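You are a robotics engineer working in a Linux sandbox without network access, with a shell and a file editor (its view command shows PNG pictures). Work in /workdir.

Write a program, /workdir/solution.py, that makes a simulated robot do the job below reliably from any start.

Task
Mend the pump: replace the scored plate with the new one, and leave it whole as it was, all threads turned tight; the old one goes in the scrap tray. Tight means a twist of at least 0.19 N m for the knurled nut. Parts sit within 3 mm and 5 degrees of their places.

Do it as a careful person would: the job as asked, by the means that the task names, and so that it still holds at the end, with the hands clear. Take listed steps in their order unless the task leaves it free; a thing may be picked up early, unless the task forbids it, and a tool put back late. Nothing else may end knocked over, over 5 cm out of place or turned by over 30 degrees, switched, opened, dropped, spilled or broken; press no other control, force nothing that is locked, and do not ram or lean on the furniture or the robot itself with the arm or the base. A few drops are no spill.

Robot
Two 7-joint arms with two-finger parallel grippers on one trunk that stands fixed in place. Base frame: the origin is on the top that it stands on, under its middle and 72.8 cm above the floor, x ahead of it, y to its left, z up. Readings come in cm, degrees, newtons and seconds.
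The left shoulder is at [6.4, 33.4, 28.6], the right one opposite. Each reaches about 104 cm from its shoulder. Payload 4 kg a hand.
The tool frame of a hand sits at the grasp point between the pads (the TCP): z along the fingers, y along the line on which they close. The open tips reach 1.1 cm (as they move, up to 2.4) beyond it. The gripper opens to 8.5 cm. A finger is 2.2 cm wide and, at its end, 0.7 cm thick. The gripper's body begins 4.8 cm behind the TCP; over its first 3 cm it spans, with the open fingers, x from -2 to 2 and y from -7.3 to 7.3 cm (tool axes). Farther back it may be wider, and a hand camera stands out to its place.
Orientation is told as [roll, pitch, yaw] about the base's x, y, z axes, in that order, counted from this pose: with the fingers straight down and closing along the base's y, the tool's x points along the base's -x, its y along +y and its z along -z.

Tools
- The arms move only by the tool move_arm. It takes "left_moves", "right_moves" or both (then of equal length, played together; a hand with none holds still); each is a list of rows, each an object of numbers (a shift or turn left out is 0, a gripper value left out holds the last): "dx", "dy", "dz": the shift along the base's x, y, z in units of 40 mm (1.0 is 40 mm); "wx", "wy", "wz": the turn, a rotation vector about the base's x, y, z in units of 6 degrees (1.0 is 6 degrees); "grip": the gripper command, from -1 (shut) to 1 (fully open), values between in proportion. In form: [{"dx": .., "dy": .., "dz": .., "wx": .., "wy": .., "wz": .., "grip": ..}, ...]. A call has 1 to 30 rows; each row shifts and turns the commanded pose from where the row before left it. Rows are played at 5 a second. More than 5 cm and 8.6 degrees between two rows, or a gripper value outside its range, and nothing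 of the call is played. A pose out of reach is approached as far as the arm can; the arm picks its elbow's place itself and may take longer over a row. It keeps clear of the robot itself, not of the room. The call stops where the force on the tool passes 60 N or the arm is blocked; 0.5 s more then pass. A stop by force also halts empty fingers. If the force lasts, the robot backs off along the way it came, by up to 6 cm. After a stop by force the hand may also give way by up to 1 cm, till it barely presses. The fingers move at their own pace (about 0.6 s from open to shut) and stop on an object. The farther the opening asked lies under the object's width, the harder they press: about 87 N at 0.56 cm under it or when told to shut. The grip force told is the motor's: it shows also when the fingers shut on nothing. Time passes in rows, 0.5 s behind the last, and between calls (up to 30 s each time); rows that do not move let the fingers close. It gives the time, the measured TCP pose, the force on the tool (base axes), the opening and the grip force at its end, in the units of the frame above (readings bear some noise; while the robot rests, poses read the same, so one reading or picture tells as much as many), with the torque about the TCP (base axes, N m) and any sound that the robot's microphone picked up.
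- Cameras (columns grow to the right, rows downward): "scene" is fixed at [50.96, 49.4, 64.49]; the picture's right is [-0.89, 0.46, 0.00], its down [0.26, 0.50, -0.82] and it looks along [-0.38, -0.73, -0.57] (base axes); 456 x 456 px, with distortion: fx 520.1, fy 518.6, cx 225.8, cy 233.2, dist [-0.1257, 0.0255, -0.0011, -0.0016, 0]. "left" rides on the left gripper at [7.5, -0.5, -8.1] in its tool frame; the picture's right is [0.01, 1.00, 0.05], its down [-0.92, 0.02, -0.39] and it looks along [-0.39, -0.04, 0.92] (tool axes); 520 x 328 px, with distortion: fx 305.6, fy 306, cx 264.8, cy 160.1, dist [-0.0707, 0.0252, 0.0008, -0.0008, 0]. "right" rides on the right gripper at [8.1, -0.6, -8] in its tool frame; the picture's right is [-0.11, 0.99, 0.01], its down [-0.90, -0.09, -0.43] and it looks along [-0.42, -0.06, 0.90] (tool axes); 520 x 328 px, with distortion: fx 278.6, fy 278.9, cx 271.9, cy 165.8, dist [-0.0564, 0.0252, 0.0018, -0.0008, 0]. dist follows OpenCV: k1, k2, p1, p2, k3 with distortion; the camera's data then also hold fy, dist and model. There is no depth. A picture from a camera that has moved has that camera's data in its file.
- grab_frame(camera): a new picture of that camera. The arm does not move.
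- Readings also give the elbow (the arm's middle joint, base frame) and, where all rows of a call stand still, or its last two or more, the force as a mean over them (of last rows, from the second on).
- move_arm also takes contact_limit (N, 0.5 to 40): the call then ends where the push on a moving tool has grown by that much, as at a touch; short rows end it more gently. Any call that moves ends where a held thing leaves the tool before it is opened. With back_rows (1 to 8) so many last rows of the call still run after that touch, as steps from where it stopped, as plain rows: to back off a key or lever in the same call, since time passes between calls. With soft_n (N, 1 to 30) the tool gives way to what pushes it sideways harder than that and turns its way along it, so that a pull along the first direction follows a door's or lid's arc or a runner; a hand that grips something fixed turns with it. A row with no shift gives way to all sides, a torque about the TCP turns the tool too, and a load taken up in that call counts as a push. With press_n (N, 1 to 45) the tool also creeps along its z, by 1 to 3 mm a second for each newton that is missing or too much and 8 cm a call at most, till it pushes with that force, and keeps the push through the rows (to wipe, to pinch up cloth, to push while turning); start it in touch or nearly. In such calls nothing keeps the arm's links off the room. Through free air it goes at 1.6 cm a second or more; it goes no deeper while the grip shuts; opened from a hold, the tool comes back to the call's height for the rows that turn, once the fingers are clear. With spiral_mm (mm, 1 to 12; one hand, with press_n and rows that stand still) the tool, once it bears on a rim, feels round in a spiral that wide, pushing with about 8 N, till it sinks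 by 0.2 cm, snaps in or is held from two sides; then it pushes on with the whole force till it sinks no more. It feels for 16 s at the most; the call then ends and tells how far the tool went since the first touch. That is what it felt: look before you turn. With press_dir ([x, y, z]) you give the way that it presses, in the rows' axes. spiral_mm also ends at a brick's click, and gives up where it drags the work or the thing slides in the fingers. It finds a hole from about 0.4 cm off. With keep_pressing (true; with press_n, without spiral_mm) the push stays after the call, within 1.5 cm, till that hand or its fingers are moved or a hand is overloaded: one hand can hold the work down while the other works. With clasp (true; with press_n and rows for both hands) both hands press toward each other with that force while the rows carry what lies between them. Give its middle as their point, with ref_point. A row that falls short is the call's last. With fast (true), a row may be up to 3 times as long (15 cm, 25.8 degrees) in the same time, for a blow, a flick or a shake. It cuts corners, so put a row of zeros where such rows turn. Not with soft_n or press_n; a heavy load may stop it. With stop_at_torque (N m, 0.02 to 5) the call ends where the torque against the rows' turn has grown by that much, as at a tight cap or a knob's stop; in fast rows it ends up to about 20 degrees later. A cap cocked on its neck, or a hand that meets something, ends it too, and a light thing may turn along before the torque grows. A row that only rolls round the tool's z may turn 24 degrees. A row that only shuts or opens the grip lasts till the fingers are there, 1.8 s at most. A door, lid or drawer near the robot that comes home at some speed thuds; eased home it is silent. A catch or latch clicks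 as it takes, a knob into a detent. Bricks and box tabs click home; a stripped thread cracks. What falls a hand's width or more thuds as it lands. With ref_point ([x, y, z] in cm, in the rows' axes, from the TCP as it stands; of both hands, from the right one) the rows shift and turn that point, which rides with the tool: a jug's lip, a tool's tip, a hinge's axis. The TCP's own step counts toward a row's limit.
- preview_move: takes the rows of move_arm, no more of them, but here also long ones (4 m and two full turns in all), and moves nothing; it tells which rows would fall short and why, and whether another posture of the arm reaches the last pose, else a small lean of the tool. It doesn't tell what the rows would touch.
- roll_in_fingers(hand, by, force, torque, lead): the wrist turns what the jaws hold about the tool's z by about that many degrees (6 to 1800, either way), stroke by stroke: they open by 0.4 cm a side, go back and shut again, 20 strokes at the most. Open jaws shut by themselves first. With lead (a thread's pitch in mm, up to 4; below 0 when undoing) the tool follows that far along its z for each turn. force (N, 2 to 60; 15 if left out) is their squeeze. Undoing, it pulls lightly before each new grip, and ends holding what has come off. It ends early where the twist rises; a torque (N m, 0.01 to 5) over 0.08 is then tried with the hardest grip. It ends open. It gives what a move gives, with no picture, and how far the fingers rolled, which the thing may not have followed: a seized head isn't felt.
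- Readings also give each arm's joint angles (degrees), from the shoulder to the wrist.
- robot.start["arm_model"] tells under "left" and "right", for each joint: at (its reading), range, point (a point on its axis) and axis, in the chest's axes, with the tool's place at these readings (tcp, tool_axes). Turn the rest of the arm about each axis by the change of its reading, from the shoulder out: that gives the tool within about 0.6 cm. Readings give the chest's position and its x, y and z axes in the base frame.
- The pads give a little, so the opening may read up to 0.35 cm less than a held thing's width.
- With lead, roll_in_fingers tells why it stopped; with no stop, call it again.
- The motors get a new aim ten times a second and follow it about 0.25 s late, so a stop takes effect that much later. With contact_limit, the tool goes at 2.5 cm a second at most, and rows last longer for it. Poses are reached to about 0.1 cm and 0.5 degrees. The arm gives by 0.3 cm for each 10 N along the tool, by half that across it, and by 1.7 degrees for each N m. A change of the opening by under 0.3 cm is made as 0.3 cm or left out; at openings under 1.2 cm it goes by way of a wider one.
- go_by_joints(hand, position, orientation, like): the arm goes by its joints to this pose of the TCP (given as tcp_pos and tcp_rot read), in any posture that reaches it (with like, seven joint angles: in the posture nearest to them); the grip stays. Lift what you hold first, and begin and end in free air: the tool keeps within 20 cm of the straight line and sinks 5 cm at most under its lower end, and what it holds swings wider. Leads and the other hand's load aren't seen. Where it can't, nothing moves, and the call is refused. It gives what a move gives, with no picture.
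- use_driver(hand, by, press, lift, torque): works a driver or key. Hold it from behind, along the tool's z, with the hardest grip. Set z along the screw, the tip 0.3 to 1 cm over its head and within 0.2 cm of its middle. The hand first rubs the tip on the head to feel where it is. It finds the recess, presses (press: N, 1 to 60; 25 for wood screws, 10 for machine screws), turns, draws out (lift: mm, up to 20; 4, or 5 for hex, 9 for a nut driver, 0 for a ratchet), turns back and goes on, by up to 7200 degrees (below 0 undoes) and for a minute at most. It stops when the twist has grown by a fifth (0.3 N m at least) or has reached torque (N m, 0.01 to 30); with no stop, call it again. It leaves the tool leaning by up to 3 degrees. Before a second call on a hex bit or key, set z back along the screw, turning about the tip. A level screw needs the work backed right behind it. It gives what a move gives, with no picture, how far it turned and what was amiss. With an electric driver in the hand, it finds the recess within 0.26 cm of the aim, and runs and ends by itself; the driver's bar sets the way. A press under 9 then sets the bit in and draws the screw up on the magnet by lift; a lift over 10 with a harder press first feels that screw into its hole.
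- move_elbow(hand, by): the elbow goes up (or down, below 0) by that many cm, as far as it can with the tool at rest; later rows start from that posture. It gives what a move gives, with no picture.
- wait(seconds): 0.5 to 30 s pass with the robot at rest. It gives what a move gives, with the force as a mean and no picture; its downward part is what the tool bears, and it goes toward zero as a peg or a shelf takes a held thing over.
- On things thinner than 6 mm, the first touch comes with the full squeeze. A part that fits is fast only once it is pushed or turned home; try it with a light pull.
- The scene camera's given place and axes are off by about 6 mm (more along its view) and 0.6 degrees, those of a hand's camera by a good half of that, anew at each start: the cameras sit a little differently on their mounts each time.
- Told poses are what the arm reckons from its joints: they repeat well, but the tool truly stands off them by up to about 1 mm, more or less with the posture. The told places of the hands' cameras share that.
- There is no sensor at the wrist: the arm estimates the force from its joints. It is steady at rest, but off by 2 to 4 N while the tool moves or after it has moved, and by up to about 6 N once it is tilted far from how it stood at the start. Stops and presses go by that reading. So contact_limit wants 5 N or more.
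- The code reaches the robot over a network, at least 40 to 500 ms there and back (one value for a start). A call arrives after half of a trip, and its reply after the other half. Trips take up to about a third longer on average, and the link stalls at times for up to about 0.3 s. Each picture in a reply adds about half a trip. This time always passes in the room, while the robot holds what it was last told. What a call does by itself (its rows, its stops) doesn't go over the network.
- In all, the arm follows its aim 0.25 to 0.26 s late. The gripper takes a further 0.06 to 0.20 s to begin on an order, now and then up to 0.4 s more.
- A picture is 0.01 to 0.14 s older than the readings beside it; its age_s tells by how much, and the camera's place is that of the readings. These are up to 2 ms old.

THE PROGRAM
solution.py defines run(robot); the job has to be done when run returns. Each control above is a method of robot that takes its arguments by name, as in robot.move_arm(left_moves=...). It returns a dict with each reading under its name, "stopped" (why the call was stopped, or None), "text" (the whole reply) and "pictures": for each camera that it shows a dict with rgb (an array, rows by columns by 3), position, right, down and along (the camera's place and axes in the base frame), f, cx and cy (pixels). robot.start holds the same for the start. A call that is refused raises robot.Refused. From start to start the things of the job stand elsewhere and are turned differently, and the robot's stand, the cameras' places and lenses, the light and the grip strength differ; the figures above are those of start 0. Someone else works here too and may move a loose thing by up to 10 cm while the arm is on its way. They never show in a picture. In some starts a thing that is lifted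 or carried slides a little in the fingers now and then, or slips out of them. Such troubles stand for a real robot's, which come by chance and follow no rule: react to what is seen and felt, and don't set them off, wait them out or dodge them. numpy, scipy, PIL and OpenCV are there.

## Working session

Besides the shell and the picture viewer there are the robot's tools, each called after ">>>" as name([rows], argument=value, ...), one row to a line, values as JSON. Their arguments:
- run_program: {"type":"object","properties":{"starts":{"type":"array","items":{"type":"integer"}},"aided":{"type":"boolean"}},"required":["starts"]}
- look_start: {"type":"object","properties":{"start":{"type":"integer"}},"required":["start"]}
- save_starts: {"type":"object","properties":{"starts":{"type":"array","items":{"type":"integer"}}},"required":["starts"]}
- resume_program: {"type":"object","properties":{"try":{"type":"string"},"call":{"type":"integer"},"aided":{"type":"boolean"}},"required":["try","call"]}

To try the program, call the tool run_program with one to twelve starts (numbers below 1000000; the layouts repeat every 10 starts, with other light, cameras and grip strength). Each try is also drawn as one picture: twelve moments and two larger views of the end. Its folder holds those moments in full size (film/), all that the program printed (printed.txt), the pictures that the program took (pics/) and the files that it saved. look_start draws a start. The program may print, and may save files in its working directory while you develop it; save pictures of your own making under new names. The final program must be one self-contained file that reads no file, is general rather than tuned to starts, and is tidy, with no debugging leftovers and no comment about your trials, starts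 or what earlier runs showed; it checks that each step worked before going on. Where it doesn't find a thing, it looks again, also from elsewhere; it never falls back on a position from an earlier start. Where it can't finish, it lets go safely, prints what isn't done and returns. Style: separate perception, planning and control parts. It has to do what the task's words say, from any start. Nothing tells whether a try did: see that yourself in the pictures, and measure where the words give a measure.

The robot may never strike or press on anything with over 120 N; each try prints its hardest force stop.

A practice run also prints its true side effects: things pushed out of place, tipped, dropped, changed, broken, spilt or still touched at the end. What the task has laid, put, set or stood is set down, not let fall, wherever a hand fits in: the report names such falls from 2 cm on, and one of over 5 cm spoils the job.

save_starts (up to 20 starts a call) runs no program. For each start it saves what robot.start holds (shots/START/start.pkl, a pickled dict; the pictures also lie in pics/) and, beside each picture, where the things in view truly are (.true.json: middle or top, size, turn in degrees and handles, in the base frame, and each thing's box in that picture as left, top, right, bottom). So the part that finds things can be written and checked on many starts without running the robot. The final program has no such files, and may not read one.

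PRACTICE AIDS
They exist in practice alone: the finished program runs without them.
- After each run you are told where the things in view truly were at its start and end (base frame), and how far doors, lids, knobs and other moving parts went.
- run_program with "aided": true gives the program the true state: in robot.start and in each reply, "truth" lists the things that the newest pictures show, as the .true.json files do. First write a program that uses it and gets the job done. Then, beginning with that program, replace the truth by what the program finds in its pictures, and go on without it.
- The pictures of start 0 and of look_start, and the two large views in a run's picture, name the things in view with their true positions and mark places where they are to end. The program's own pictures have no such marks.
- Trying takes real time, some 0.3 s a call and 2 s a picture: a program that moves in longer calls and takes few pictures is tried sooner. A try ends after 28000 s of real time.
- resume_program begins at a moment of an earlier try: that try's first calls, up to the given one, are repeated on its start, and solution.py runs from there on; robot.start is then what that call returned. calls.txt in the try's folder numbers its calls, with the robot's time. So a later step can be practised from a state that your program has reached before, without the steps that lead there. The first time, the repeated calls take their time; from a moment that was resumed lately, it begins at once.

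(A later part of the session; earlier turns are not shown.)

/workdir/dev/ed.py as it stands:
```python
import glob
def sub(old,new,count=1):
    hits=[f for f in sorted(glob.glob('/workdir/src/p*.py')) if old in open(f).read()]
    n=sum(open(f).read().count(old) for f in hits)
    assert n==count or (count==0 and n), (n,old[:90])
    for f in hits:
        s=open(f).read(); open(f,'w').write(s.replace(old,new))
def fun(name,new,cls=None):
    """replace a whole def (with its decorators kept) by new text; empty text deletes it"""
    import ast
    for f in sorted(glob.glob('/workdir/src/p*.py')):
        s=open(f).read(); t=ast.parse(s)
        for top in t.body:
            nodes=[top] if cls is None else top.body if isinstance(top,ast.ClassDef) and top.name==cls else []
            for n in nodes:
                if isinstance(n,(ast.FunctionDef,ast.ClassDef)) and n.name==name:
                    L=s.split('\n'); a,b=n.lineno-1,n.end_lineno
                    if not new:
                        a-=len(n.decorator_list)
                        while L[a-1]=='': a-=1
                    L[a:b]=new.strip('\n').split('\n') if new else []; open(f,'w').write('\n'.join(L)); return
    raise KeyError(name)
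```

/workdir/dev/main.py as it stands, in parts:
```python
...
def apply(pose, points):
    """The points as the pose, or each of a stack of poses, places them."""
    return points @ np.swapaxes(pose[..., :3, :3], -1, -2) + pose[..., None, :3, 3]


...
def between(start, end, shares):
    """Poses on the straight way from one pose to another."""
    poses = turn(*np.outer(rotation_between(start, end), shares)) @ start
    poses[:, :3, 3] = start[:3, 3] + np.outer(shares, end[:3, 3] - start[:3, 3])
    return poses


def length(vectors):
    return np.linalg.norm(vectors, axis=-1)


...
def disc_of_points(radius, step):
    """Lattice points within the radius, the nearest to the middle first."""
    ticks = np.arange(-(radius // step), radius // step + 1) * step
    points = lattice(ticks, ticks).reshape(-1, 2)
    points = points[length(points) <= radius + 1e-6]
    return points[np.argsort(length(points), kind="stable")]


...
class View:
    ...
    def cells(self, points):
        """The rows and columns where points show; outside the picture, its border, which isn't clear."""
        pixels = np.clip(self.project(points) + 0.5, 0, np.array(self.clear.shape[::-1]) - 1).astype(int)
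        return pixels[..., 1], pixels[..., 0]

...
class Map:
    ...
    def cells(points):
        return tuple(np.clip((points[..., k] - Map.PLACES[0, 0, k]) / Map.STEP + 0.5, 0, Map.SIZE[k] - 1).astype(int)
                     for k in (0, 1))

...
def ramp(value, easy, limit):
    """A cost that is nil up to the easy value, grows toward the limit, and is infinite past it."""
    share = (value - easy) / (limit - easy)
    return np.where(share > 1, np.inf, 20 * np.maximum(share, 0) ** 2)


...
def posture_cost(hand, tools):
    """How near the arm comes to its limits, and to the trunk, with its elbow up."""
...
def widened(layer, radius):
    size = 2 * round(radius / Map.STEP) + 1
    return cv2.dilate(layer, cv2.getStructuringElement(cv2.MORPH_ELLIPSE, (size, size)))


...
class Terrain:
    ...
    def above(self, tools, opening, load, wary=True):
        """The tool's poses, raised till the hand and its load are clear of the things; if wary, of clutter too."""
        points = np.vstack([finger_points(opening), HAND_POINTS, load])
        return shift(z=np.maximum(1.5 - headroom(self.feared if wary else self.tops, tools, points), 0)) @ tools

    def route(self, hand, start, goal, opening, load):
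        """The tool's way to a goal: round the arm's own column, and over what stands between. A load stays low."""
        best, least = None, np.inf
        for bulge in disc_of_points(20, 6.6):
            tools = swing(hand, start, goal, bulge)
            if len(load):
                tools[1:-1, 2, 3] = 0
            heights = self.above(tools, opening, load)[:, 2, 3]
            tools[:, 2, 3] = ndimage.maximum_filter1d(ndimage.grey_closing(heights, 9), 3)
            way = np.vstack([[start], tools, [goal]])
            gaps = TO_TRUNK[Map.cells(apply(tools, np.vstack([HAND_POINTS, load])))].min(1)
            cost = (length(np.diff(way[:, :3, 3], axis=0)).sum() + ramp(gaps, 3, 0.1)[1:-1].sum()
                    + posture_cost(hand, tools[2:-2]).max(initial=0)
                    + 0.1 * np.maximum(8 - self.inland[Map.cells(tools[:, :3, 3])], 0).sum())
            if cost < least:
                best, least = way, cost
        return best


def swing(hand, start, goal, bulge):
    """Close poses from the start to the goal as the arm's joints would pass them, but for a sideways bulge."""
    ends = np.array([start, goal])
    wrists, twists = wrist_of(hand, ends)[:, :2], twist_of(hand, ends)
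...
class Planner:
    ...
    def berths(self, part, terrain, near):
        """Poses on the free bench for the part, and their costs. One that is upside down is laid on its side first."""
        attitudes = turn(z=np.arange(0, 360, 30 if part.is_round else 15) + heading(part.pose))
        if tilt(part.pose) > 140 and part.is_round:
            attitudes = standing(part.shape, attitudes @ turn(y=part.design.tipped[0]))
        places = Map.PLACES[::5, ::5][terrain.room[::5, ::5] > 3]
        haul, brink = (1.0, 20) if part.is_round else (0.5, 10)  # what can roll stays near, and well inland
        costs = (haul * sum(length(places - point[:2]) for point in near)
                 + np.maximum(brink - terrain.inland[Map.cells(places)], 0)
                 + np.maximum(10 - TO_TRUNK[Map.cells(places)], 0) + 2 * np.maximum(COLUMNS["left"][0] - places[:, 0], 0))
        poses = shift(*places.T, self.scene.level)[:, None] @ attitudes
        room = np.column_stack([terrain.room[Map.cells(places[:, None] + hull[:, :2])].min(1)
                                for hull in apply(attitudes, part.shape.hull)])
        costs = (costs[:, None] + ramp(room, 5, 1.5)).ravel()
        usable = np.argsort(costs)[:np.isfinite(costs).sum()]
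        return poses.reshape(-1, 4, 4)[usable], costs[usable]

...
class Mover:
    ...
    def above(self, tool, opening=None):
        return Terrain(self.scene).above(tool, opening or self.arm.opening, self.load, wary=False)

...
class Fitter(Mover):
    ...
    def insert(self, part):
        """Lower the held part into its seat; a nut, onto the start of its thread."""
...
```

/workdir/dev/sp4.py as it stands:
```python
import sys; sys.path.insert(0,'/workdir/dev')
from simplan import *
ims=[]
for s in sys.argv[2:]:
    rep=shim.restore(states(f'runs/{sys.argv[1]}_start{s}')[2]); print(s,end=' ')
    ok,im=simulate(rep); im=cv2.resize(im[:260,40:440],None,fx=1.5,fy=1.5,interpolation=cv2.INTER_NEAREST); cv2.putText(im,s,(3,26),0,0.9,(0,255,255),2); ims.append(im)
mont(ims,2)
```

View /workdir/dev/a.png

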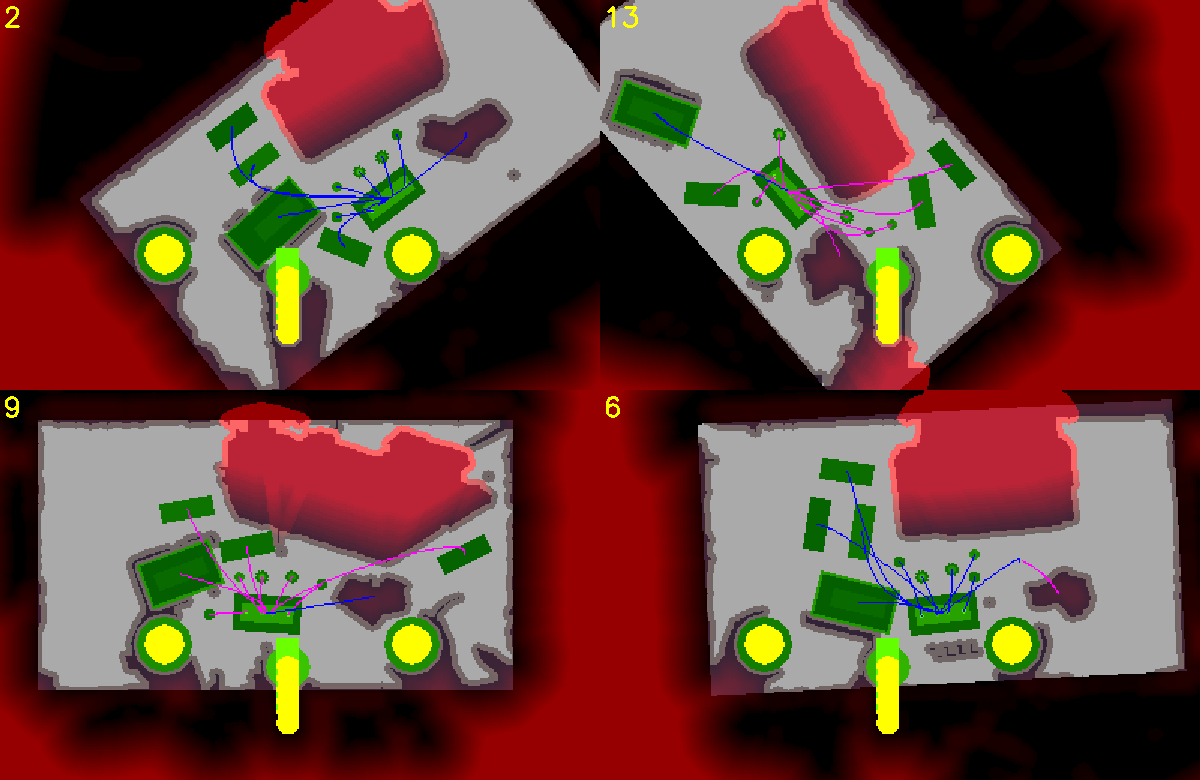

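```bash
cd /workdir && python - <<'E'
import sys; sys.path.insert(0,'dev')
from ed import *
fun('route','''
    def route(self, hand, start, goal, opening, load):
        """The tool's way to a goal: round the arm's own column, and over what stands between.

        A load may slip, so it stays low, and over bare bench where it can.
        """
        best, least = None, np.inf
        for bulge in disc_of_points(22, 5.5):
            tools = swing(hand, start, goal, bulge)
            if len(load):
                tools[1:-1, 2, 3] = 0
            heights = self.above(tools, opening, load)[:, 2, 3]
            tools[:, 2, 3] = ndimage.maximum_filter1d(ndimage.grey_closing(heights, 9), 3)
            way, under = np.vstack([[start], tools, [goal]]), Map.cells(tools[:, :3, 3])
            gaps = TO_TRUNK[Map.cells(apply(tools, np.vstack([HAND_POINTS, load])))].min(1)
            risk = 2 * heights.max() + (self.room[under] < 1).sum() + 0.1 * np.maximum(8 - self.inland[under], 0).sum()
            cost = (length(np.diff(way[:, :3, 3], axis=0)).sum() + ramp(gaps, 3, 0.1)[1:-1].sum()
                    + posture_cost(hand, tools[2:-2]).max(initial=0) + risk * (1 if len(load) else 0.1))
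            if cost < least:
                best, least = way, cost
        return best
''','Terrain')
sub('''        costs = (haul * sum(length(places - point[:2]) for point in near)
                 + np.maximum(brink''','''        hurdles = widened(terrain.clutter, 3)
        costs = (sum(haul * length(places - point[:2]) + hurdles[Map.cells(np.linspace(point[:2], places, 30))].max(0)
                     for point in near)
                 + np.maximum(brink''')
E
python dev/sp4.py 018 2 13 9 6 7 1; python dev/simplan.py 016 0 1 2 13 4 5 7 8 9 >/tmp/o.txt 2>&1 & sleep 1; cp dev/a.png dev/b.png; wait; cat /tmp/o.txt
```

```text
2 station 31 left d=[5.4 0. ] coup:l13 firs:l14 seco:l16 cove:l22 seal:l24 idle:l12 driv:l11 gear:l18 scor:l2 new:l85(33,40) gear:l0 driv:l0 idle:l0 seal:l0 cove:l4 seco:l0 firs:l0 coup:l0 10s
13 station 39 right d=[9. 0.] coup:r33(15,15) firs:r31 seco:r26 cove:r41(20,20) seal:r40(20,20) idle:r23 driv:r22 gear:r32^18 scor:l65(25,25) new:r62(5,5) gear:r0^18 driv:r0 idle:r0 seal:r29(20,20) cove:r28(20,20) seco:r1 firs:r8 coup:r19(15,15) 11s
9 station 0 right d=[0. 0.] coup:r18 firs:r13 seco:r10 cove:r37^20 seal:r33 idle:r11 driv:r14 gear:r20 scor:r0 new:l39(13,0) gear:l0 driv:l0 idle:l0 seal:l12 cove:r27^20 seco:r0 firs:r0 coup:r0 9s
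6 station 29 left d=[4.2 0. ] coup:l20 firs:l16 seco:l16 cove:l24 seal:l21 idle:l14 driv:l12 gear:l15 scor:l3 new:r184(34,25)>l25 gear:l0 driv:l0 idle:l0 seal:l0 cove:l0 seco:l0 firs:l0 coup:l0 7s
7 station 26 left d=[2.1 0. ] coup:l27 firs:l24 seco:l22 cove:l53(10,10) seal:l14 idle:l19 driv:l20 gear:l19 scor:l30(20,20) new:l14(12,0) gear:l0 driv:l0 idle:l0 seal:l0 cove:l19(10,10) seco:l0 firs:l0 coup:l4 7s
1 station 0 left d=[0. 0.] coup:l21 firs:l19 seco:l17 cove:l38 seal:l23 idle:l19 driv:l16 gear:l10 scor:l1 new:l37(23,10) gear:l0 driv:l0 idle:l0 seal:l0 cove:l1 seco:l0 firs:l0 coup:l0 6s
0 station 0 left d=[0. 0.] coup:l23 firs:l18 seco:l25 cove:l32(15,15) seal:l17 idle:l16 driv:l18 gear:l14 scor:r68(20,20) new:l49 gear:l0 driv:l0 idle:l0 seal:l1 cove:l20(15,15) seco:l0 firs:l0 coup:l0 6s
1 station 0 left d=[0. 0.] coup:l21 firs:l19 seco:l19 cove:l44(15,15) seal:l23 idle:l19 driv:l16 gear:l11 scor:l0 new:l35(26,15) gear:l0 driv:l0 idle:l0 seal:l0 cove:l22(15,15) seco:l0 firs:l0 coup:l0 6s
2 station 31 left d=[5.4 0. ] coup:l13 firs:l14 seco:l16 cove:l22 seal:l27 idle:l12 driv:l11 gear:l20 scor:l2 new:l85(33,40) gear:l0 driv:l0 idle:l0 seal:l0 cove:l4 seco:l0 firs:l0 coup:l0 10s
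13 station 39 right d=[9. 0.] coup:r33(15,15) firs:r24 seco:r26 cove:r42(20,20) seal:r40(20,20) idle:r27 driv:r22 gear:r33 scor:l65(25,25) new:r59(5,5) gear:r4 driv:r0 idle:r0 seal:r29(20,20) cove:r28(20,20) seco:r1 firs:r0 coup:r19(15,15) 10s
4 station 0 left d=[0. 0.] coup:l30 firs:l19 seco:l30 cove:r64(10,10) seal:r34(10,10) idle:r33 driv:l38 gear:l23 scor:l13(5,5) new:r53(7,10) gear:r14(10,10) driv:l25 idle:l0 seal:r38(10,10) cove:r13(10,10) seco:r19(15,15) firs:l29 coup:l0 7s
5 station 2 left d=[0. 0.] coup:l35 firs:l26 seco:l22 cove:l50(10,10) seal:l27 idle:l24 driv:l25 gear:l14 scor:l13(10,10) new:l67(19,20) gear:l0 driv:l0 idle:l0 seal:l0 cove:l19(10,10) seco:l0 firs:l0 coup:l0 6s
7 station 26 left d=[2.1 0. ] coup:l24 firs:l22 seco:l24 cove:l55(15,15) seal:l20 idle:l19 driv:l22 gear:l18 scor:l30(20,20) new:l15(24,0) gear:l0 driv:l0 idle:l0 seal:l0 cove:l22(15,15) seco:l0 firs:l3 coup:l4 6s
8 station 0 left d=[0. 0.] coup:l27 firs:l14 seco:l30 cove:l38(5,5) seal:l22 idle:l16 driv:l17 gear:l16 scor:r60(25,25) new:r78(21,20) gear:l25 driv:l0 idle:l0 seal:l0 cove:l8(5,5) seco:l3 firs:l0 coup:l0 6s
9 station 0 right d=[0. 0.] coup:r16 firs:r13 seco:r11 cove:r39^19 seal:r40(5,5) idle:r11 driv:r14 gear:r20 scor:r0 new:l41(8,0) gear:l0 driv:l0 idle:l0 seal:l13 cove:r27^19 seco:r0 firs:r0 coup:r0 9s
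```

View /workdir/dev/b.png

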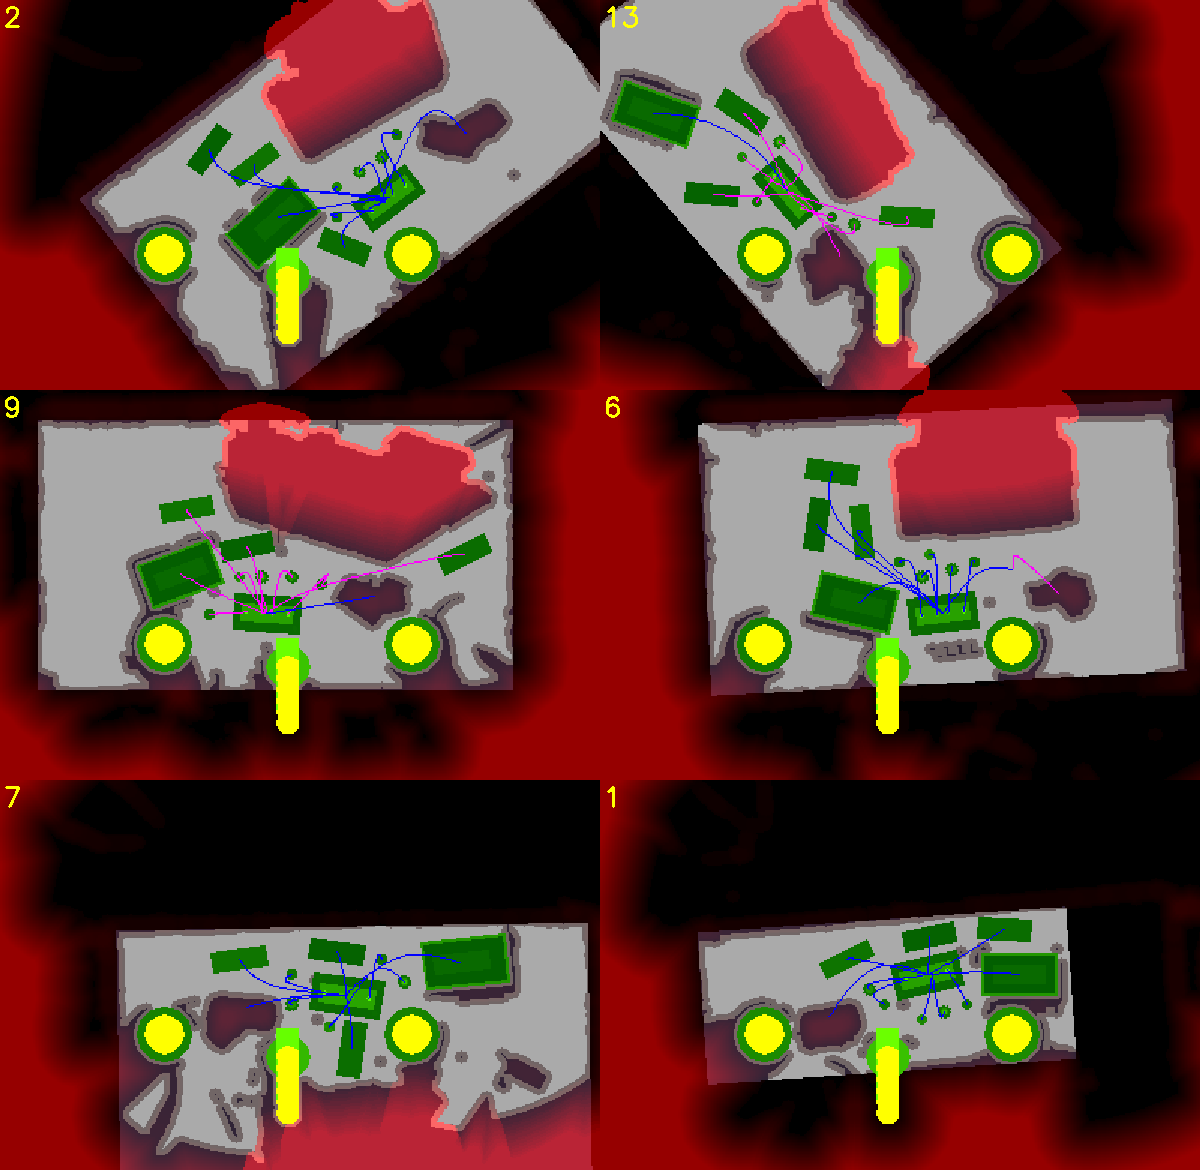

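>>> run_program(starts=[200,201,202,203,204,205,206,207,208,209], aided=true)

```text
start 200: the program ran to its end; ended at 2225 s after 1185 calls; force stops 0; side effects: none; picture: runs/020_start200/film.png
truly, at the start (base frame, cm): new plate middle [12.1, 4.6, 1.0], turned 94.0 degrees; gear case middle [20.1, -22.9, 4.2], turned 94.0 degrees; idler gear middle [20.0, -21.4, 5.1], turned 112.0 degrees; seal plate middle [20.1, -22.9, 5.3], turned 94.0 degrees; pump cover middle [20.1, -22.9, 6.2], turned 94.0 degrees; shaft coupling middle [20.2, -24.3, 8.4], turned 94.0 degrees; knurled nut middle [20.5, -28.8, 7.7], turned 158.0 degrees; knurled nut middle [19.7, -16.9, 7.7], turned -59.0 degrees; scored plate middle [20.1, -22.9, 3.1], turned 94.0 degrees; scrap tray top [3.7, -57.5, -0.5], turned 59.0 degrees; pump base middle [20.1, -22.9, 3.7], turned 94.0 degrees
truly, at the end (base frame, cm): new plate middle [19.9, -22.9, 3.1], turned 93.0 degrees; gear case middle [19.9, -22.9, 4.2], turned 93.0 degrees; drive gear middle [20.0, -24.4, 6.3], turned 93.0 degrees; idler gear middle [19.9, -21.4, 5.1], turned 111.0 degrees; seal plate middle [19.9, -22.9, 5.3], turned 93.0 degrees; pump cover middle [20.0, -22.8, 6.2], turned 93.0 degrees; shaft coupling middle [20.0, -24.4, 8.4], turned 93.0 degrees; knurled nut middle [20.2, -28.8, 7.6], turned -177.0 degrees; knurled nut middle [19.6, -16.9, 7.6], turned 165.0 degrees; scored plate middle [3.7, -57.6, -0.1], turned -122.0 degrees; scrap tray top [3.7, -57.5, -0.5], turned 59.0 degrees

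start 201: the program ran to its end; ended at 1891 s after 1168 calls; force stops 0; side effects: none; picture: runs/020_start201/film.png
truly, at the start (base frame, cm): new plate middle [9.9, 15.8, 0.5], turned 101.0 degrees; gear case middle [21.8, -10.3, 4.0], turned 102.0 degrees; seal plate middle [21.8, -10.3, 5.1], turned 102.0 degrees; pump cover middle [21.8, -10.3, 5.9], turned 102.0 degrees; shaft coupling middle [22.1, -11.7, 8.0], turned 102.0 degrees; knurled nut middle [23.0, -15.8, 7.4], turned -57.0 degrees; knurled nut middle [20.6, -4.8, 7.4], turned 8.0 degrees; scored plate middle [21.8, -10.3, 2.9], turned 102.0 degrees; scrap tray top [22.0, -34.8, -0.4], turned 90.0 degrees; scrap tray middle [22.0, -34.8, 1.0], turned 90.0 degrees; pump base middle [21.8, -10.3, 3.5], turned 102.0 degrees
truly, at the end (base frame, cm): new plate middle [21.9, -10.3, 2.9], turned 102.0 degrees; gear case middle [21.9, -10.3, 4.0], turned 102.0 degrees; drive gear middle [22.2, -11.7, 6.0], turned 103.0 degrees; seal plate middle [21.9, -10.3, 5.1], turned 102.0 degrees; pump cover middle [21.9, -10.3, 5.9], turned 102.0 degrees; shaft coupling middle [22.2, -11.7, 8.0], turned 103.0 degrees; knurled nut middle [23.1, -15.9, 7.2], turned 179.0 degrees; knurled nut middle [20.7, -4.8, 7.2], turned -117.0 degrees; scored plate middle [22.2, -34.9, 0.0], turned 90.0 degrees; scrap tray top [22.0, -35.0, -0.4], turned 90.0 degrees

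start 202: the program ran to its end; ended at 2092 s after 1446 calls; force stops 0; side effects: gp body was pushed out of place; picture: runs/020_start202/film.png
truly, at the start (base frame, cm): new plate middle [39.9, -49.8, 0.9], turned -53.0 degrees; gear case middle [18.0, -31.3, 4.1], turned -52.0 degrees; idler gear middle [18.9, -32.4, 4.9], turned -34.0 degrees; seal plate middle [18.0, -31.3, 5.1], turned -52.0 degrees; pump cover middle [18.0, -31.3, 6.0], turned -52.0 degrees; shaft coupling middle [17.2, -30.2, 8.1], turned -52.0 degrees; knurled nut middle [14.6, -26.9, 7.3], turned -52.0 degrees; knurled nut middle [21.4, -35.7, 7.4], turned 108.0 degrees; scored plate middle [18.0, -31.3, 3.1], turned -52.0 degrees; scrap tray top [14.6, 4.2, -0.2], turned -48.0 degrees; plate rest middle [36.7, -42.9, 0.2], turned -102.0 degrees; pump leaflet middle [50.2, -18.2, 12.4], turned -60.0 degrees; pump base middle [18.0, -31.3, 3.6], turned -52.0 degrees
truly, at the end (base frame, cm): new plate middle [21.7, -26.1, 3.1], turned -47.0 degrees; gear case middle [21.7, -26.2, 4.1], turned -47.0 degrees; drive gear middle [20.7, -25.2, 6.1], turned -48.0 degrees; idler gear middle [22.6, -27.2, 4.9], turned -29.0 degrees; seal plate middle [21.7, -26.1, 5.1], turned -47.0 degrees; pump cover middle [21.7, -26.1, 6.0], turned -47.0 degrees; shaft coupling middle [20.7, -25.2, 8.0], turned -48.0 degrees; knurled nut middle [17.9, -22.1, 7.3], turned 57.0 degrees; knurled nut middle [25.5, -30.2, 7.3], turned -57.0 degrees; scored plate middle [15.7, 2.5, 0.2], turned -48.0 degrees; scrap tray top [14.6, 4.2, -0.2], turned -48.0 degrees

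start 203: the simulator could not run this start; take another

start 204: the program ran to its end; ended at 1935 s after 1103 calls; force stops 0; side effects: none; picture: runs/020_start204/film.png
truly, at the start (base frame, cm): new plate middle [7.0, 12.3, 0.9], turned 101.0 degrees; gear case middle [18.8, -14.0, 4.4], turned 102.0 degrees; seal plate middle [18.8, -14.0, 5.5], turned 102.0 degrees; pump cover middle [18.8, -14.0, 6.3], turned 102.0 degrees; shaft coupling middle [19.1, -15.4, 8.5], turned 102.0 degrees; knurled nut middle [20.0, -19.6, 7.7], turned -137.0 degrees; knurled nut middle [17.6, -8.3, 7.8], turned 52.0 degrees; scored plate middle [18.8, -14.0, 3.3], turned 102.0 degrees; scrap tray top [22.3, -39.4, -0.1], turned 109.0 degrees; scrap tray middle [22.3, -39.4, 1.2], turned 109.0 degrees
truly, at the end (base frame, cm): new plate middle [18.7, -14.1, 3.3], turned 102.0 degrees; gear case middle [18.8, -14.1, 4.4], turned 102.0 degrees; drive gear middle [19.1, -15.5, 6.4], turned 102.0 degrees; idler gear middle [18.5, -12.6, 5.2], turned 120.0 degrees; seal plate middle [18.7, -14.1, 5.4], turned 102.0 degrees; pump cover middle [18.8, -14.0, 6.3], turned 102.0 degrees; shaft coupling middle [19.1, -15.5, 8.5], turned 102.0 degrees; knurled nut middle [19.9, -19.7, 7.6], turned 47.0 degrees; knurled nut middle [17.6, -8.4, 7.6], turned 68.0 degrees; scored plate middle [21.8, -38.6, 0.2], turned 110.0 degrees; scrap tray top [22.3, -39.4, -0.1], turned 109.0 degrees

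start 205: the program ran to its end; ended at 1852 s after 1257 calls; force stops 0; side effects: none; picture: runs/020_start205/film.png
truly, at the start (base frame, cm): new plate middle [8.7, 16.1, 0.0], turned 73.0 degrees; gear case middle [10.9, -12.4, 4.4], turned 85.0 degrees; seal plate middle [10.9, -12.4, 5.4], turned 85.0 degrees; pump cover middle [10.9, -12.4, 6.2], turned 85.0 degrees; shaft coupling middle [10.8, -13.8, 8.3], turned 85.0 degrees; knurled nut middle [10.5, -18.0, 7.7], turned -93.0 degrees; knurled nut middle [11.4, -6.8, 7.5], turned 85.0 degrees; scored plate middle [10.9, -12.4, 3.3], turned 85.0 degrees; scrap tray top [20.9, -40.1, 0.0], turned 86.0 degrees; scrap tray middle [20.9, -40.1, 1.3], turned 86.0 degrees
truly, at the end (base frame, cm): new plate middle [10.9, -12.4, 3.3], turned 85.0 degrees; gear case middle [10.9, -12.4, 4.4], turned 85.0 degrees; drive gear middle [10.8, -13.8, 6.3], turned 85.0 degrees; seal plate middle [10.9, -12.4, 5.4], turned 85.0 degrees; pump cover middle [10.9, -12.4, 6.2], turned 85.0 degrees; shaft coupling middle [10.8, -13.8, 8.3], turned 84.0 degrees; knurled nut middle [10.5, -18.0, 7.5], turned 162.0 degrees; knurled nut middle [11.4, -6.9, 7.5], turned 167.0 degrees; scored plate middle [20.9, -40.1, 0.3], turned 86.0 degrees

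start 206: the program ran to its end; ended at 1063 s after 506 calls; force stops 0; side effects: none; picture: runs/020_start206/film.png
truly, at the start (base frame, cm): new plate middle [20.2, -44.6, 1.7], turned -81.0 degrees; gear case middle [11.2, -17.5, 4.8], turned -83.0 degrees; seal plate middle [11.2, -17.5, 5.9], turned -83.0 degrees; pump cover middle [11.2, -17.5, 6.7], turned -83.0 degrees; shaft coupling middle [11.1, -16.1, 8.9], turned -83.0 degrees; knurled nut middle [10.6, -11.8, 8.1], turned -83.0 degrees; knurled nut middle [11.9, -23.2, 8.2], turned 125.0 degrees; scored plate middle [11.2, -17.5, 3.7], turned -83.0 degrees; scrap tray top [17.1, 8.7, 0.3], turned -103.0 degrees; pump leaflet middle [47.5, -25.4, 13.9], turned -85.0 degrees; plate rest middle [19.4, -47.8, 0.8], turned -140.0 degrees
truly, at the end (base frame, cm): new plate middle [20.2, -44.6, 1.7], turned -81.0 degrees; gear case middle [21.6, -9.4, 1.5], turned -76.0 degrees; drive gear middle [25.3, -8.3, 2.7], turned 65.0 degrees; idler gear middle [26.1, -17.2, 1.5], turned -125.0 degrees; seal plate middle [48.1, 13.0, 0.3], turned -83.0 degrees; pump cover middle [35.9, 25.0, 0.5], turned 22.0 degrees; shaft coupling middle [30.1, -11.0, 1.5], turned -173.0 degrees; knurled nut middle [27.9, -3.1, 0.7], turned 175.0 degrees; knurled nut middle [30.0, -23.0, 0.7], turned 93.0 degrees; scored plate middle [14.3, -14.4, 3.7], turned -83.0 degrees; scrap tray top [17.3, 9.6, 0.3], turned -101.0 degrees; scrap tray middle [17.3, 9.6, 1.6], turned -101.0 degrees

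start 207: the program ran to its end; ended at 1285 s after 720 calls; force stops 0; side effects: gp cover is still touched; picture: runs/020_start207/film.png
truly, at the start (base frame, cm): new plate middle [12.8, 11.4, 1.5], turned 81.0 degrees; gear case middle [14.9, -17.1, 4.9], turned 82.0 degrees; seal plate middle [14.9, -17.1, 5.9], turned 82.0 degrees; pump cover middle [14.9, -17.1, 6.8], turned 82.0 degrees; shaft coupling middle [14.7, -18.6, 9.1], turned 82.0 degrees; knurled nut middle [14.1, -23.0, 8.5], turned 178.0 degrees; knurled nut middle [15.7, -11.3, 8.3], turned -108.0 degrees; scored plate middle [14.9, -17.1, 3.7], turned 82.0 degrees; scrap tray top [25.4, -47.1, 0.2], turned 96.0 degrees; scrap tray middle [25.4, -47.1, 1.6], turned 96.0 degrees
truly, at the end (base frame, cm): new plate middle [16.2, -15.8, 3.7], turned 82.0 degrees; gear case middle [16.1, -15.7, 4.9], turned 82.0 degrees; drive gear middle [16.0, -17.2, 6.9], turned 84.0 degrees; idler gear middle [16.4, -14.3, 5.7], turned 99.0 degrees; seal plate middle [16.2, -15.8, 5.9], turned 82.0 degrees; pump cover middle [26.8, -23.3, 16.2], turned 75.0 degrees; shaft coupling middle [26.0, -27.0, 1.4], turned 53.0 degrees; knurled nut middle [20.1, -31.0, 0.6], turned -97.0 degrees; knurled nut middle [23.9, -0.9, 0.6], turned 32.0 degrees; scored plate middle [25.4, -46.2, 0.6], turned 96.0 degrees; scrap tray top [25.4, -47.1, 0.2], turned 96.0 degrees; pump base middle [16.2, -15.7, 4.3], turned 82.0 degrees; scrap tray middle [25.4, -47.1, 1.6], turned 96.0 degrees

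start 208: the program ran to its end; ended at 2049 s after 1234 calls; force stops 0; side effects: none; picture: runs/020_start208/film.png
truly, at the start (base frame, cm): new plate middle [10.5, 3.9, 0.0], turned 99.0 degrees; gear case middle [21.5, -22.6, 4.4], turned 100.0 degrees; idler gear middle [21.3, -21.1, 5.3], turned 118.0 degrees; pump cover middle [21.5, -22.6, 6.4], turned 100.0 degrees; shaft coupling middle [21.8, -24.0, 8.6], turned 100.0 degrees; knurled nut middle [22.6, -28.4, 7.9], turned 70.0 degrees; knurled nut middle [20.5, -16.8, 8.0], turned 102.0 degrees; scrap tray middle [18.8, -56.5, 1.3], turned 83.0 degrees
truly, at the end (base frame, cm): new plate middle [21.5, -22.7, 3.3], turned 100.0 degrees; gear case middle [21.5, -22.7, 4.4], turned 100.0 degrees; drive gear middle [21.8, -24.1, 6.5], turned 99.0 degrees; idler gear middle [21.3, -21.2, 5.3], turned 117.0 degrees; seal plate middle [21.5, -22.7, 5.5], turned 100.0 degrees; pump cover middle [21.6, -22.7, 6.4], turned 100.0 degrees; shaft coupling middle [21.9, -24.1, 8.6], turned 101.0 degrees; knurled nut middle [22.6, -28.5, 7.8], turned -158.0 degrees; knurled nut middle [20.5, -16.9, 7.8], turned -89.0 degrees; scored plate middle [18.6, -56.8, 0.2], turned -97.0 degrees; scrap tray top [18.8, -56.5, -0.2], turned 83.0 degrees

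start 209: the program ran to its end; ended at 1017 s after 581 calls; force stops 0; side effects: none; picture: runs/020_start209/film.png
truly, at the start (base frame, cm): new plate middle [18.4, -22.6, 0.7], turned -96.0 degrees; gear case middle [14.2, 5.7, 3.9], turned -94.0 degrees; idler gear middle [14.1, 4.3, 4.7], turned -76.0 degrees; seal plate middle [14.2, 5.7, 4.9], turned -94.0 degrees; pump cover middle [14.2, 5.7, 5.7], turned -94.0 degrees; shaft coupling middle [14.3, 7.1, 7.8], turned -94.0 degrees; knurled nut middle [14.6, 11.3, 7.3], turned -163.0 degrees; knurled nut middle [13.9, 0.1, 7.1], turned 105.0 degrees; scored plate middle [14.2, 5.7, 2.8], turned -94.0 degrees; scrap tray top [24.6, 28.8, -0.5], turned -69.0 degrees; pump leaflet middle [44.0, -9.0, 11.8], turned -107.0 degrees; scrap tray middle [24.6, 28.8, 0.9], turned -69.0 degrees; pump base middle [14.2, 5.7, 3.4], turned -94.0 degrees; plate rest middle [17.4, -19.6, -0.2], turned -126.0 degrees
truly, at the end (base frame, cm): new plate middle [18.4, -22.6, 0.7], turned -96.0 degrees; gear case middle [42.1, 24.9, -0.1], turned 87.0 degrees; drive gear middle [24.0, -3.1, 1.8], turned 87.0 degrees; idler gear middle [22.0, 16.1, 0.7], turned 106.0 degrees; seal plate middle [30.1, 7.0, -0.6], turned 87.0 degrees; pump cover middle [6.1, 19.0, -0.3], turned -153.0 degrees; shaft coupling middle [6.1, 25.7, 0.7], turned -81.0 degrees; knurled nut middle [18.1, -7.0, -0.1], turned -110.0 degrees; knurled nut middle [24.0, -9.0, -0.1], turned 166.0 degrees; scored plate middle [30.0, -47.1, -0.5], turned -48.0 degrees; scrap tray top [21.7, 38.5, -0.5], turned -83.0 degrees; pump leaflet middle [44.0, -9.0, 11.8], turned -107.0 degrees
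```

```bash
cd /workdir; cat dev/s.sh; bash dev/s.sh 020; for s in 200 204 208; do grep STEP runs/020_start$s/log.txt | tail -1; done
```

```text
#!/bin/bash
# summary of a run number
for d in /workdir/runs/$1_start*; do echo -n "${d##*_}: "; grep -h "^STEP\|MISHAP\|^END\|Error\|^Stopped\|mended\|HARNESS" $d/log.txt | awk '/^STEP/{s=$5" "$6" "$7; p=0; last=$2" "s; next} /MISHAP/{if(!p){printf "[%s] ",s; p=1}; $1=""; printf "%s;",substr($0,1,70); next} /^END/{printf " last %s | %s\n",last,$0; next} {printf " %s",substr($0,1,150)}'; done
start200: [fit first nut]  #1092 the arm was stopped; #1098 the first nut isn't where it was; #1110 the fingers didn't get round the first nut; The pump is mended. last #1183 withdraw   | END t=2225 real=3842
start201: [fit coupling ]  #1131 the coupling has moved; The pump is mended. last #1166 withdraw   | END t=1891 real=3445
start202: [fit cover ]  #613 the arm has no way to where it is needed; #625 the arm has no way to where it is needed; #626 the arm has no way to where it is needed; #627 the arm has no way to where it is needed;[fit second nut]  #672 the arm has no way to where it is needed;[fit first nut]  #930 the arm has no way to where it is needed; #931 the arm has no way to where it is needed; #932 the arm has no way to where it is needed; #1415 the arm fell short;[fit coupling ]  #1421 the arm has no way to where it is needed; #1423 the arm has no way to where it is needed; The pump is mended. last #1443 withdraw   | END t=2092 real=3724
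start204: [take_off seal plate]  #376 a part slipped out of the fingers; The pump is mended. last #1101 withdraw   | END t=1935 real=3239
start205: [fit first nut]  #1136 the first nut isn't where it was; The pump is mended. last #1255 withdraw   | END t=1852 real=3867
start206: [take_off gear case]  #474 a part slipped out of the fingers; #480 no hand can move the gear case; #483 no hand can move the gear case; #486 no hand can move the gear case; #489 no hand can move the gear case; #492 no hand can move the gear case; #495 no hand can move the gear case; #498 no hand can move the gear case; #501 no hand can move the gear case; #504 no hand can move the gear case; Stopped, as no hand can move the gear case. Not done: take off the gear case; put the scored plate in the scrap tray; fit the new plate; fit the gear  last #504 withdraw   | END t=1063 real=1583
start207: [fit new plate]  #523 the pump wasn't where it was expected; #529 the pump wasn't where it was expected; #535 the pump wasn't where it was expected; #541 the pump wasn't where it was expected; #547 the pump wasn't where it was expected;[fit cover ]  #666 the pump wasn't where it was expected; #672 the pump wasn't where it was expected; #678 the pump wasn't where it was expected; #684 the pump wasn't where it was expected; #690 the pump wasn't where it was expected; #696 the pump wasn't where it was expected; #702 the pump wasn't where it was expected; #708 the pump wasn't where it was expected; #714 the pump wasn't where it was expected; #720 the pump wasn't where it was expected; STOPPED BY HARNESS last #648 fit cover  | END t=1285 real=2096
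start208: [take_off first nut]  #201 a part slipped out of the fingers;[take_off gear case]  #417 a part slipped out of the fingers;[fit new plate]  #525 the pump wasn't where it was expected; #531 the pump wasn't where it was expected;[fit seal plate]  #664 a part slipped out of the fingers; #684 a part slipped out of the fingers;[fit cover ]  #732 the pump wasn't where it was expected; #738 the pump wasn't where it was expected; #744 the pump wasn't where it was expected; #750 the pump wasn't where it was expected; #756 the pump wasn't where it was expected; #762 the pump wasn't where it was expected; #778 the cover doesn't go into its seat; The pump is mended. last #1232 withdraw   | END t=2049 real=3445
start209: [take_off second nut]  #309 a part slipped out of the fingers; #368 the second nut isn't where it was; #389 no hand can move the second nut;[take_off drive gear]  #496 a part slipped out of the fingers;[scrap scored plate]  #534 the arm was stopped; #538 the arm was stopped; #542 the arm was stopped; #546 the arm was stopped; #550 the arm was stopped; #554 the arm was stopped; #558 the arm was stopped; #562 the arm was stopped; #566 the arm was stopped; #570 the arm was stopped; Stopped, as the arm was stopped. Not done: put the scored plate in the scrap tray; fit the new plate; fit the gear case; fit the drive gear; fit the i last #579 withdraw   | END t=1017 real=1959
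STEP #1183 t=2219 real=3839,315MB withdraw
STEP #1101 t=1931 real=3237,314MB withdraw
STEP #1232 t=2044 real=3442,313MB withdraw
```

```bash
cd /workdir && cat dev/l.sh; bash dev/l.sh 020_start209 526 24 230
```

```text
#!/bin/bash
# log lines from call a to call b:  l.sh run_start a n
f=/workdir/runs/$1/log.txt; n=$(awk -v a=$2 '/^ +#[0-9]+/{k=substr($1,2)+0; if(k>=a){print NR; exit}}' $f); tail -n +$n $f | head -${3:-30} | sed "s/  */ /g; s/{'contact_limit': 9}/CL/; s/{'stop_at_torque': \([0-9.]*\)}/ST\1/; s/\. / /g; s/\.\]/]/g; s/\[ /[/g; s/truetilt/tt/; s/_left.png//; s/_right.png//; s/the force on the tool changed/force/" | cut -c1-${4:-170}
 #527 937.3 r 2 [14.07 5.76 4.7 ] [-0.1 0.2 -92.6] F [1 -2 -2] Mz -0.01 w 7.0 0.0 q [70 36 -11 115 13 30 -3] 
 #528 938.9 r 2 [14.06 5.77 4.69] [0.2 -0.2 -92.6] F [-1 -0 1] Mz 0.01 w 4.55 43.4 q [70 36 -11 115 13 30 -4] 
 #529 943.1 r 18 CL [14.01 5.8 11.32] [0.2 -0.2 -92.6] F [-0 -2 -5] Mz -0.01 w 4.55 43.2 q [69 28 -13 112 9 41 0] 
 578 spot_held scored plate True 0.79/0.79/0.79x2 held (14.02,5.78,9.10 h-92.8 t0.0) ERR [-0.08 -0.02 -0 ] yaw 0.2 tt 0 0.0s
 plan move scored plate tray Move(0,right,tray,(24.54,28.82,-0.53 h-69.2 t0.0)) 0.1s
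 put scored plate Move(0,right,tray,(24.54,28.82,-0.53 h-69.2 t0.0))
 #532 948.3 r 21 [24.62 29.25 4.74] [0.5 0.7 -69.4] F [-2 -4 19] Mz 0.08 w 4.55 43.0 q [66 61 -17 56 16 64 29] 
 #533 949.5 r 3 [24.64 29.29 4.75] [0.4 0.5 -69.1] F [-2 -7 38] Mz 0.19 w 4.55 43.2 q [67 62 -17 56 16 64 29] 
 #534 951.1 r 3 [24.62 29.32 4.76] [0.3 0.6 -68.9] F [0 -3 -1] Mz -0.04 w 4.55 42.8 q [66 62 -17 56 16 64 29] STOP stopped in row 3 (right hand): the arm was blocked (hand on 
MISHAP #534 the arm was stopped
 plan move scored plate tray Move(0,right,tray,(24.54,28.82,-0.53 h-69.2 t0.0)) 0.1s
 put scored plate Move(0,right,tray,(24.54,28.82,-0.53 h-69.2 t0.0))
 #536 952.5 r 3 [24.64 29.22 4.72] [0.3 0.4 -69.1] F [0 -4 18] Mz 0.09 w 4.55 42.4 q [67 62 -17 56 16 64 29] 
 #537 953.7 r 3 [24.64 29.23 4.71] [0.5 0.8 -69 ] F [-0 -5 37] Mz 0.13 w 4.55 43.5 q [66 61 -17 56 16 64 29] 
 #538 955.4 r 3 [24.65 29.25 4.76] [0.3 0.4 -69 ] F [-1 -1 -1] Mz 0.12 w 4.55 42.9 q [67 62 -17 56 16 64 29] STOP stopped in row 3 (right hand): the arm was blocked (hand on 
MISHAP #538 the arm was stopped
 plan move scored plate tray Move(0,right,tray,(24.54,28.82,-0.53 h-69.2 t0.0)) 0.1s
 put scored plate Move(0,right,tray,(24.54,28.82,-0.53 h-69.2 t0.0))
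 #540 956.8 r 3 [24.63 29.19 4.72] [0.4 0.7 -69 ] F [-0 -2 18] Mz 0.02 w 4.55 42.6 q [66 61 -17 56 16 64 29] 
 #541 958.0 r 3 [24.64 29.27 4.7 ] [0.5 0.4 -69 ] F [-0 -6 37] Mz 0.04 w 4.55 43.1 q [67 62 -17 56 16 64 29] 
 #542 959.7 r 3 [24.63 29.26 4.76] [0.4 0.7 -69 ] F [-1 -3 -0] Mz 0.09 w 4.55 43.1 q [66 61 -17 56 16 64 29] STOP stopped in row 3 (right hand): the arm was blocked (hand on 
MISHAP #542 the arm was stopped
 plan move scored plate tray Move(0,right,tray,(24.54,28.82,-0.53 h-69.2 t0.0)) 0.1s
 put scored plate Move(0,right,tray,(24.54,28.82,-0.53 h-69.2 t0.0))
```

```bash
cd /workdir && bash dev/l.sh 020_start206 468 18 230;  bash dev/l.sh 020_start207 659 22 200
```

```text
 #468 1017.2 l 9 CL [14.3 -14.43 6.16] [-0.1 0 96.3] F [-0 0 -2] Mz -0.05 w 7.39 0.1 q [76 41 -7 98 7 42 -2] 
 520 spot_pump True 0.63/0.63/0.62x2 (14.30,-14.42,-0.04 h-83.7 t0.0) ERR [-0 -0.02 -0.02] yaw 0.3 tt 0 0.1s
 520 spot gear case True 0.80/0.80/0.80x1 seated (14.31,-14.42,4.04 h-83.5 t0.0) rise 0.00 ERR [0.01 -0.02 -0.02] yaw 0.5 tt 0 0.0s
 #470 1019.9 l 2 [14.3 -14.43 6.19] [-0.1 0 96.3] F [-0 0 -0] Mz -0.12 w 4.96 42.0 q [76 41 -7 98 7 42 -2] 
 #471 1024.2 l 17 CL [14.31 -14.42 12.22] [-0.1 0 96.3] F [-1 -1 -3] Mz 0.13 w 4.96 42.1 q [75 35 -8 95 6 51 -2] 
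 523 spot_held gear case True 0.76/0.77/0.77x2 held (14.31,-14.38,10.08 h-83.5 t0.1) ERR [0.01 -0.08 -0.07] yaw 0.5 tt 0 0.0s
 plan move gear case bench Move(16,left,bench,(36.00,9.00,-0.06 h81.5 t0.0)) 0.1s
 put gear case Move(16,left,bench,(36.00,9.00,-0.06 h81.5 t0.0))
 #474 1027.3 l 29 [19.07 -9.35 11.06] [0.1 -0.1 121.3] F [0 0 1] Mz 0.09 w 4.45 0.0 q [71 32 -2 103 1 45 -15] STOP stopped in row 5 (left hand): the held thing left the tool; 
MISHAP #474 a part slipped out of the fingers
 #475 1030.2 l wait {'seconds': 2.0} [19.07 -9.36 11.06] [0.1 -0.1 121.3] F [-0 0 1] Mz 0.09 w 4.45 0.0 q [71 32 -2 103 1 45 -15] 
 #476 1031.7 l 2 [19.07 -9.36 11.06] [0.1 -0.1 121.3] F [-0 0 0] Mz 0.1 w 5.63 0.1 q [71 32 -2 103 1 45 -15] 
 find gear case
 look_at [19.05 -9.31 0.69] 22
 #478 1033.7 l 3 [20.38 -8.81 12.7 ] [0 0 120] F [-0 -1 -1] Mz -0.01 w 5.63 0.0 q [69 30 -2 102 2 47 -12] 
 #479 1035.4 l 2 [20.38 -8.82 12.7 ] [0 0 120] F [-0 -2 -1] Mz -0.01 w 8.51 0.0 q [69 30 -2 102 2 47 -12] 
 531 spot gear case True 0.08/0.86/0.86x7 loose (21.91,-9.38,0.82 h-76.2 t18.8) ERR [0.08 -0.03 0.02] yaw -0.2 tt 161 0.3s
 plan move gear case bench Move(inf,None,None,None) 0.1s
 #659 1174.6 l 5 CL [26.29 24.92 3.52] [0.2 -10.2 172.2] F [-1 -2 -4] Mz -0.09 w 5.73 31.9 q [34 31 20 139 -30 24 21] 
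 715 spot_held cover True 0.84/0.84/0.84x2 held (25.95,24.93,1.35 h172.3 t0.1) ERR [0.05 -0.07 -0.08] yaw 0.3 tt 0 0.0s
 plan move cover seat Move(3,left,seat,(16.17,-15.80,6.20 h82.0 t0.0)) 0.0s
 put cover Move(3,left,seat,(16.17,-15.80,6.20 h82.0 t0.0))
 #662 1181.7 l 29 [16.09 -16.11 13.35] [0.1 -10.2 82.1] F [-0 -1 -3] Mz -0.12 w 5.73 31.9 q [85 42 8 78 -2 69 21] 
 insert cover
 718 spot_held cover True 0.82/0.82/0.82x2 held (16.15,-15.74,11.20 h82.2 t0.2) ERR [-0.05 -0.05 -0.13] yaw 0.2 tt 0 0.0s
 718 shows_pump False 0.08/0.08/0.08x1 (16.17,-15.80,-0.22 h82.0 t0.0) ERR [-0.03 -0.1 -0.04] yaw -0.0 tt 0 0.1s
 718 match_pump 0.24 (19.33,-12.05,-0.29 h82.1 t0.0) 1.8s
 718 spot_pump False 0.08/0.24/0.15x13 (16.17,-15.80,-0.22 h82.0 t0.0) ERR [-0.03 -0.1 -0.04] yaw -0.0 tt 0 1.8s
 look_at [16.17 -15.8 4.26] 28 None
 #665 1187.3 l 13 [26.94 -23.32 17.7 ] [-0.1 0.2 74.9] F [-0 -0 -4] Mz -0.05 w 5.73 31.9 q [72 45 5 62 -4 72 38] 
 721 match_pump 0.41 (16.15,-15.77,-0.19 h81.7 t0.0) 1.7s
 721 spot_pump True 0.41/0.41/0.23x17 (16.18,-15.77,-0.19 h81.8 t0.0) ERR [-0.02 -0.07 0 ] yaw -0.2 tt 0 1.8s
MISHAP #666 the pump wasn't where it was expected
 plan move cover seat Move(3,left,seat,(16.18,-15.77,6.24 h81.8 t0.0)) 0.0s
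 put cover Move(3,left,seat,(16.18,-15.77,6.24 h81.8 t0.0))
 #668 1193.3 l 15 [16.1 -16.14 13.47] [0.5 -10.2 81.6] F [1 -2 -4] Mz -0.07 w 5.73 32.1 q [84 42 8 78 -2 70 22] 
 insert cover
 724 spot_held cover True 0.82/0.82/0.82x2 held (16.11,-15.82,11.29 h81.7 t0.3) ERR [0.01 -0.02 -0.13] yaw -0.3 tt 0 0.0s
 724 shows_pump False 0.08/0.08/0.08x1 (16.18,-15.77,-0.19 h81.8 t0.0) ERR [-0.02 -0.07 0 ] yaw -0.2 tt 0 0.1s
 724 match_pump 0.28 (19.24,-12.16,-0.16 h81.7 t0.0) 1.3s
```

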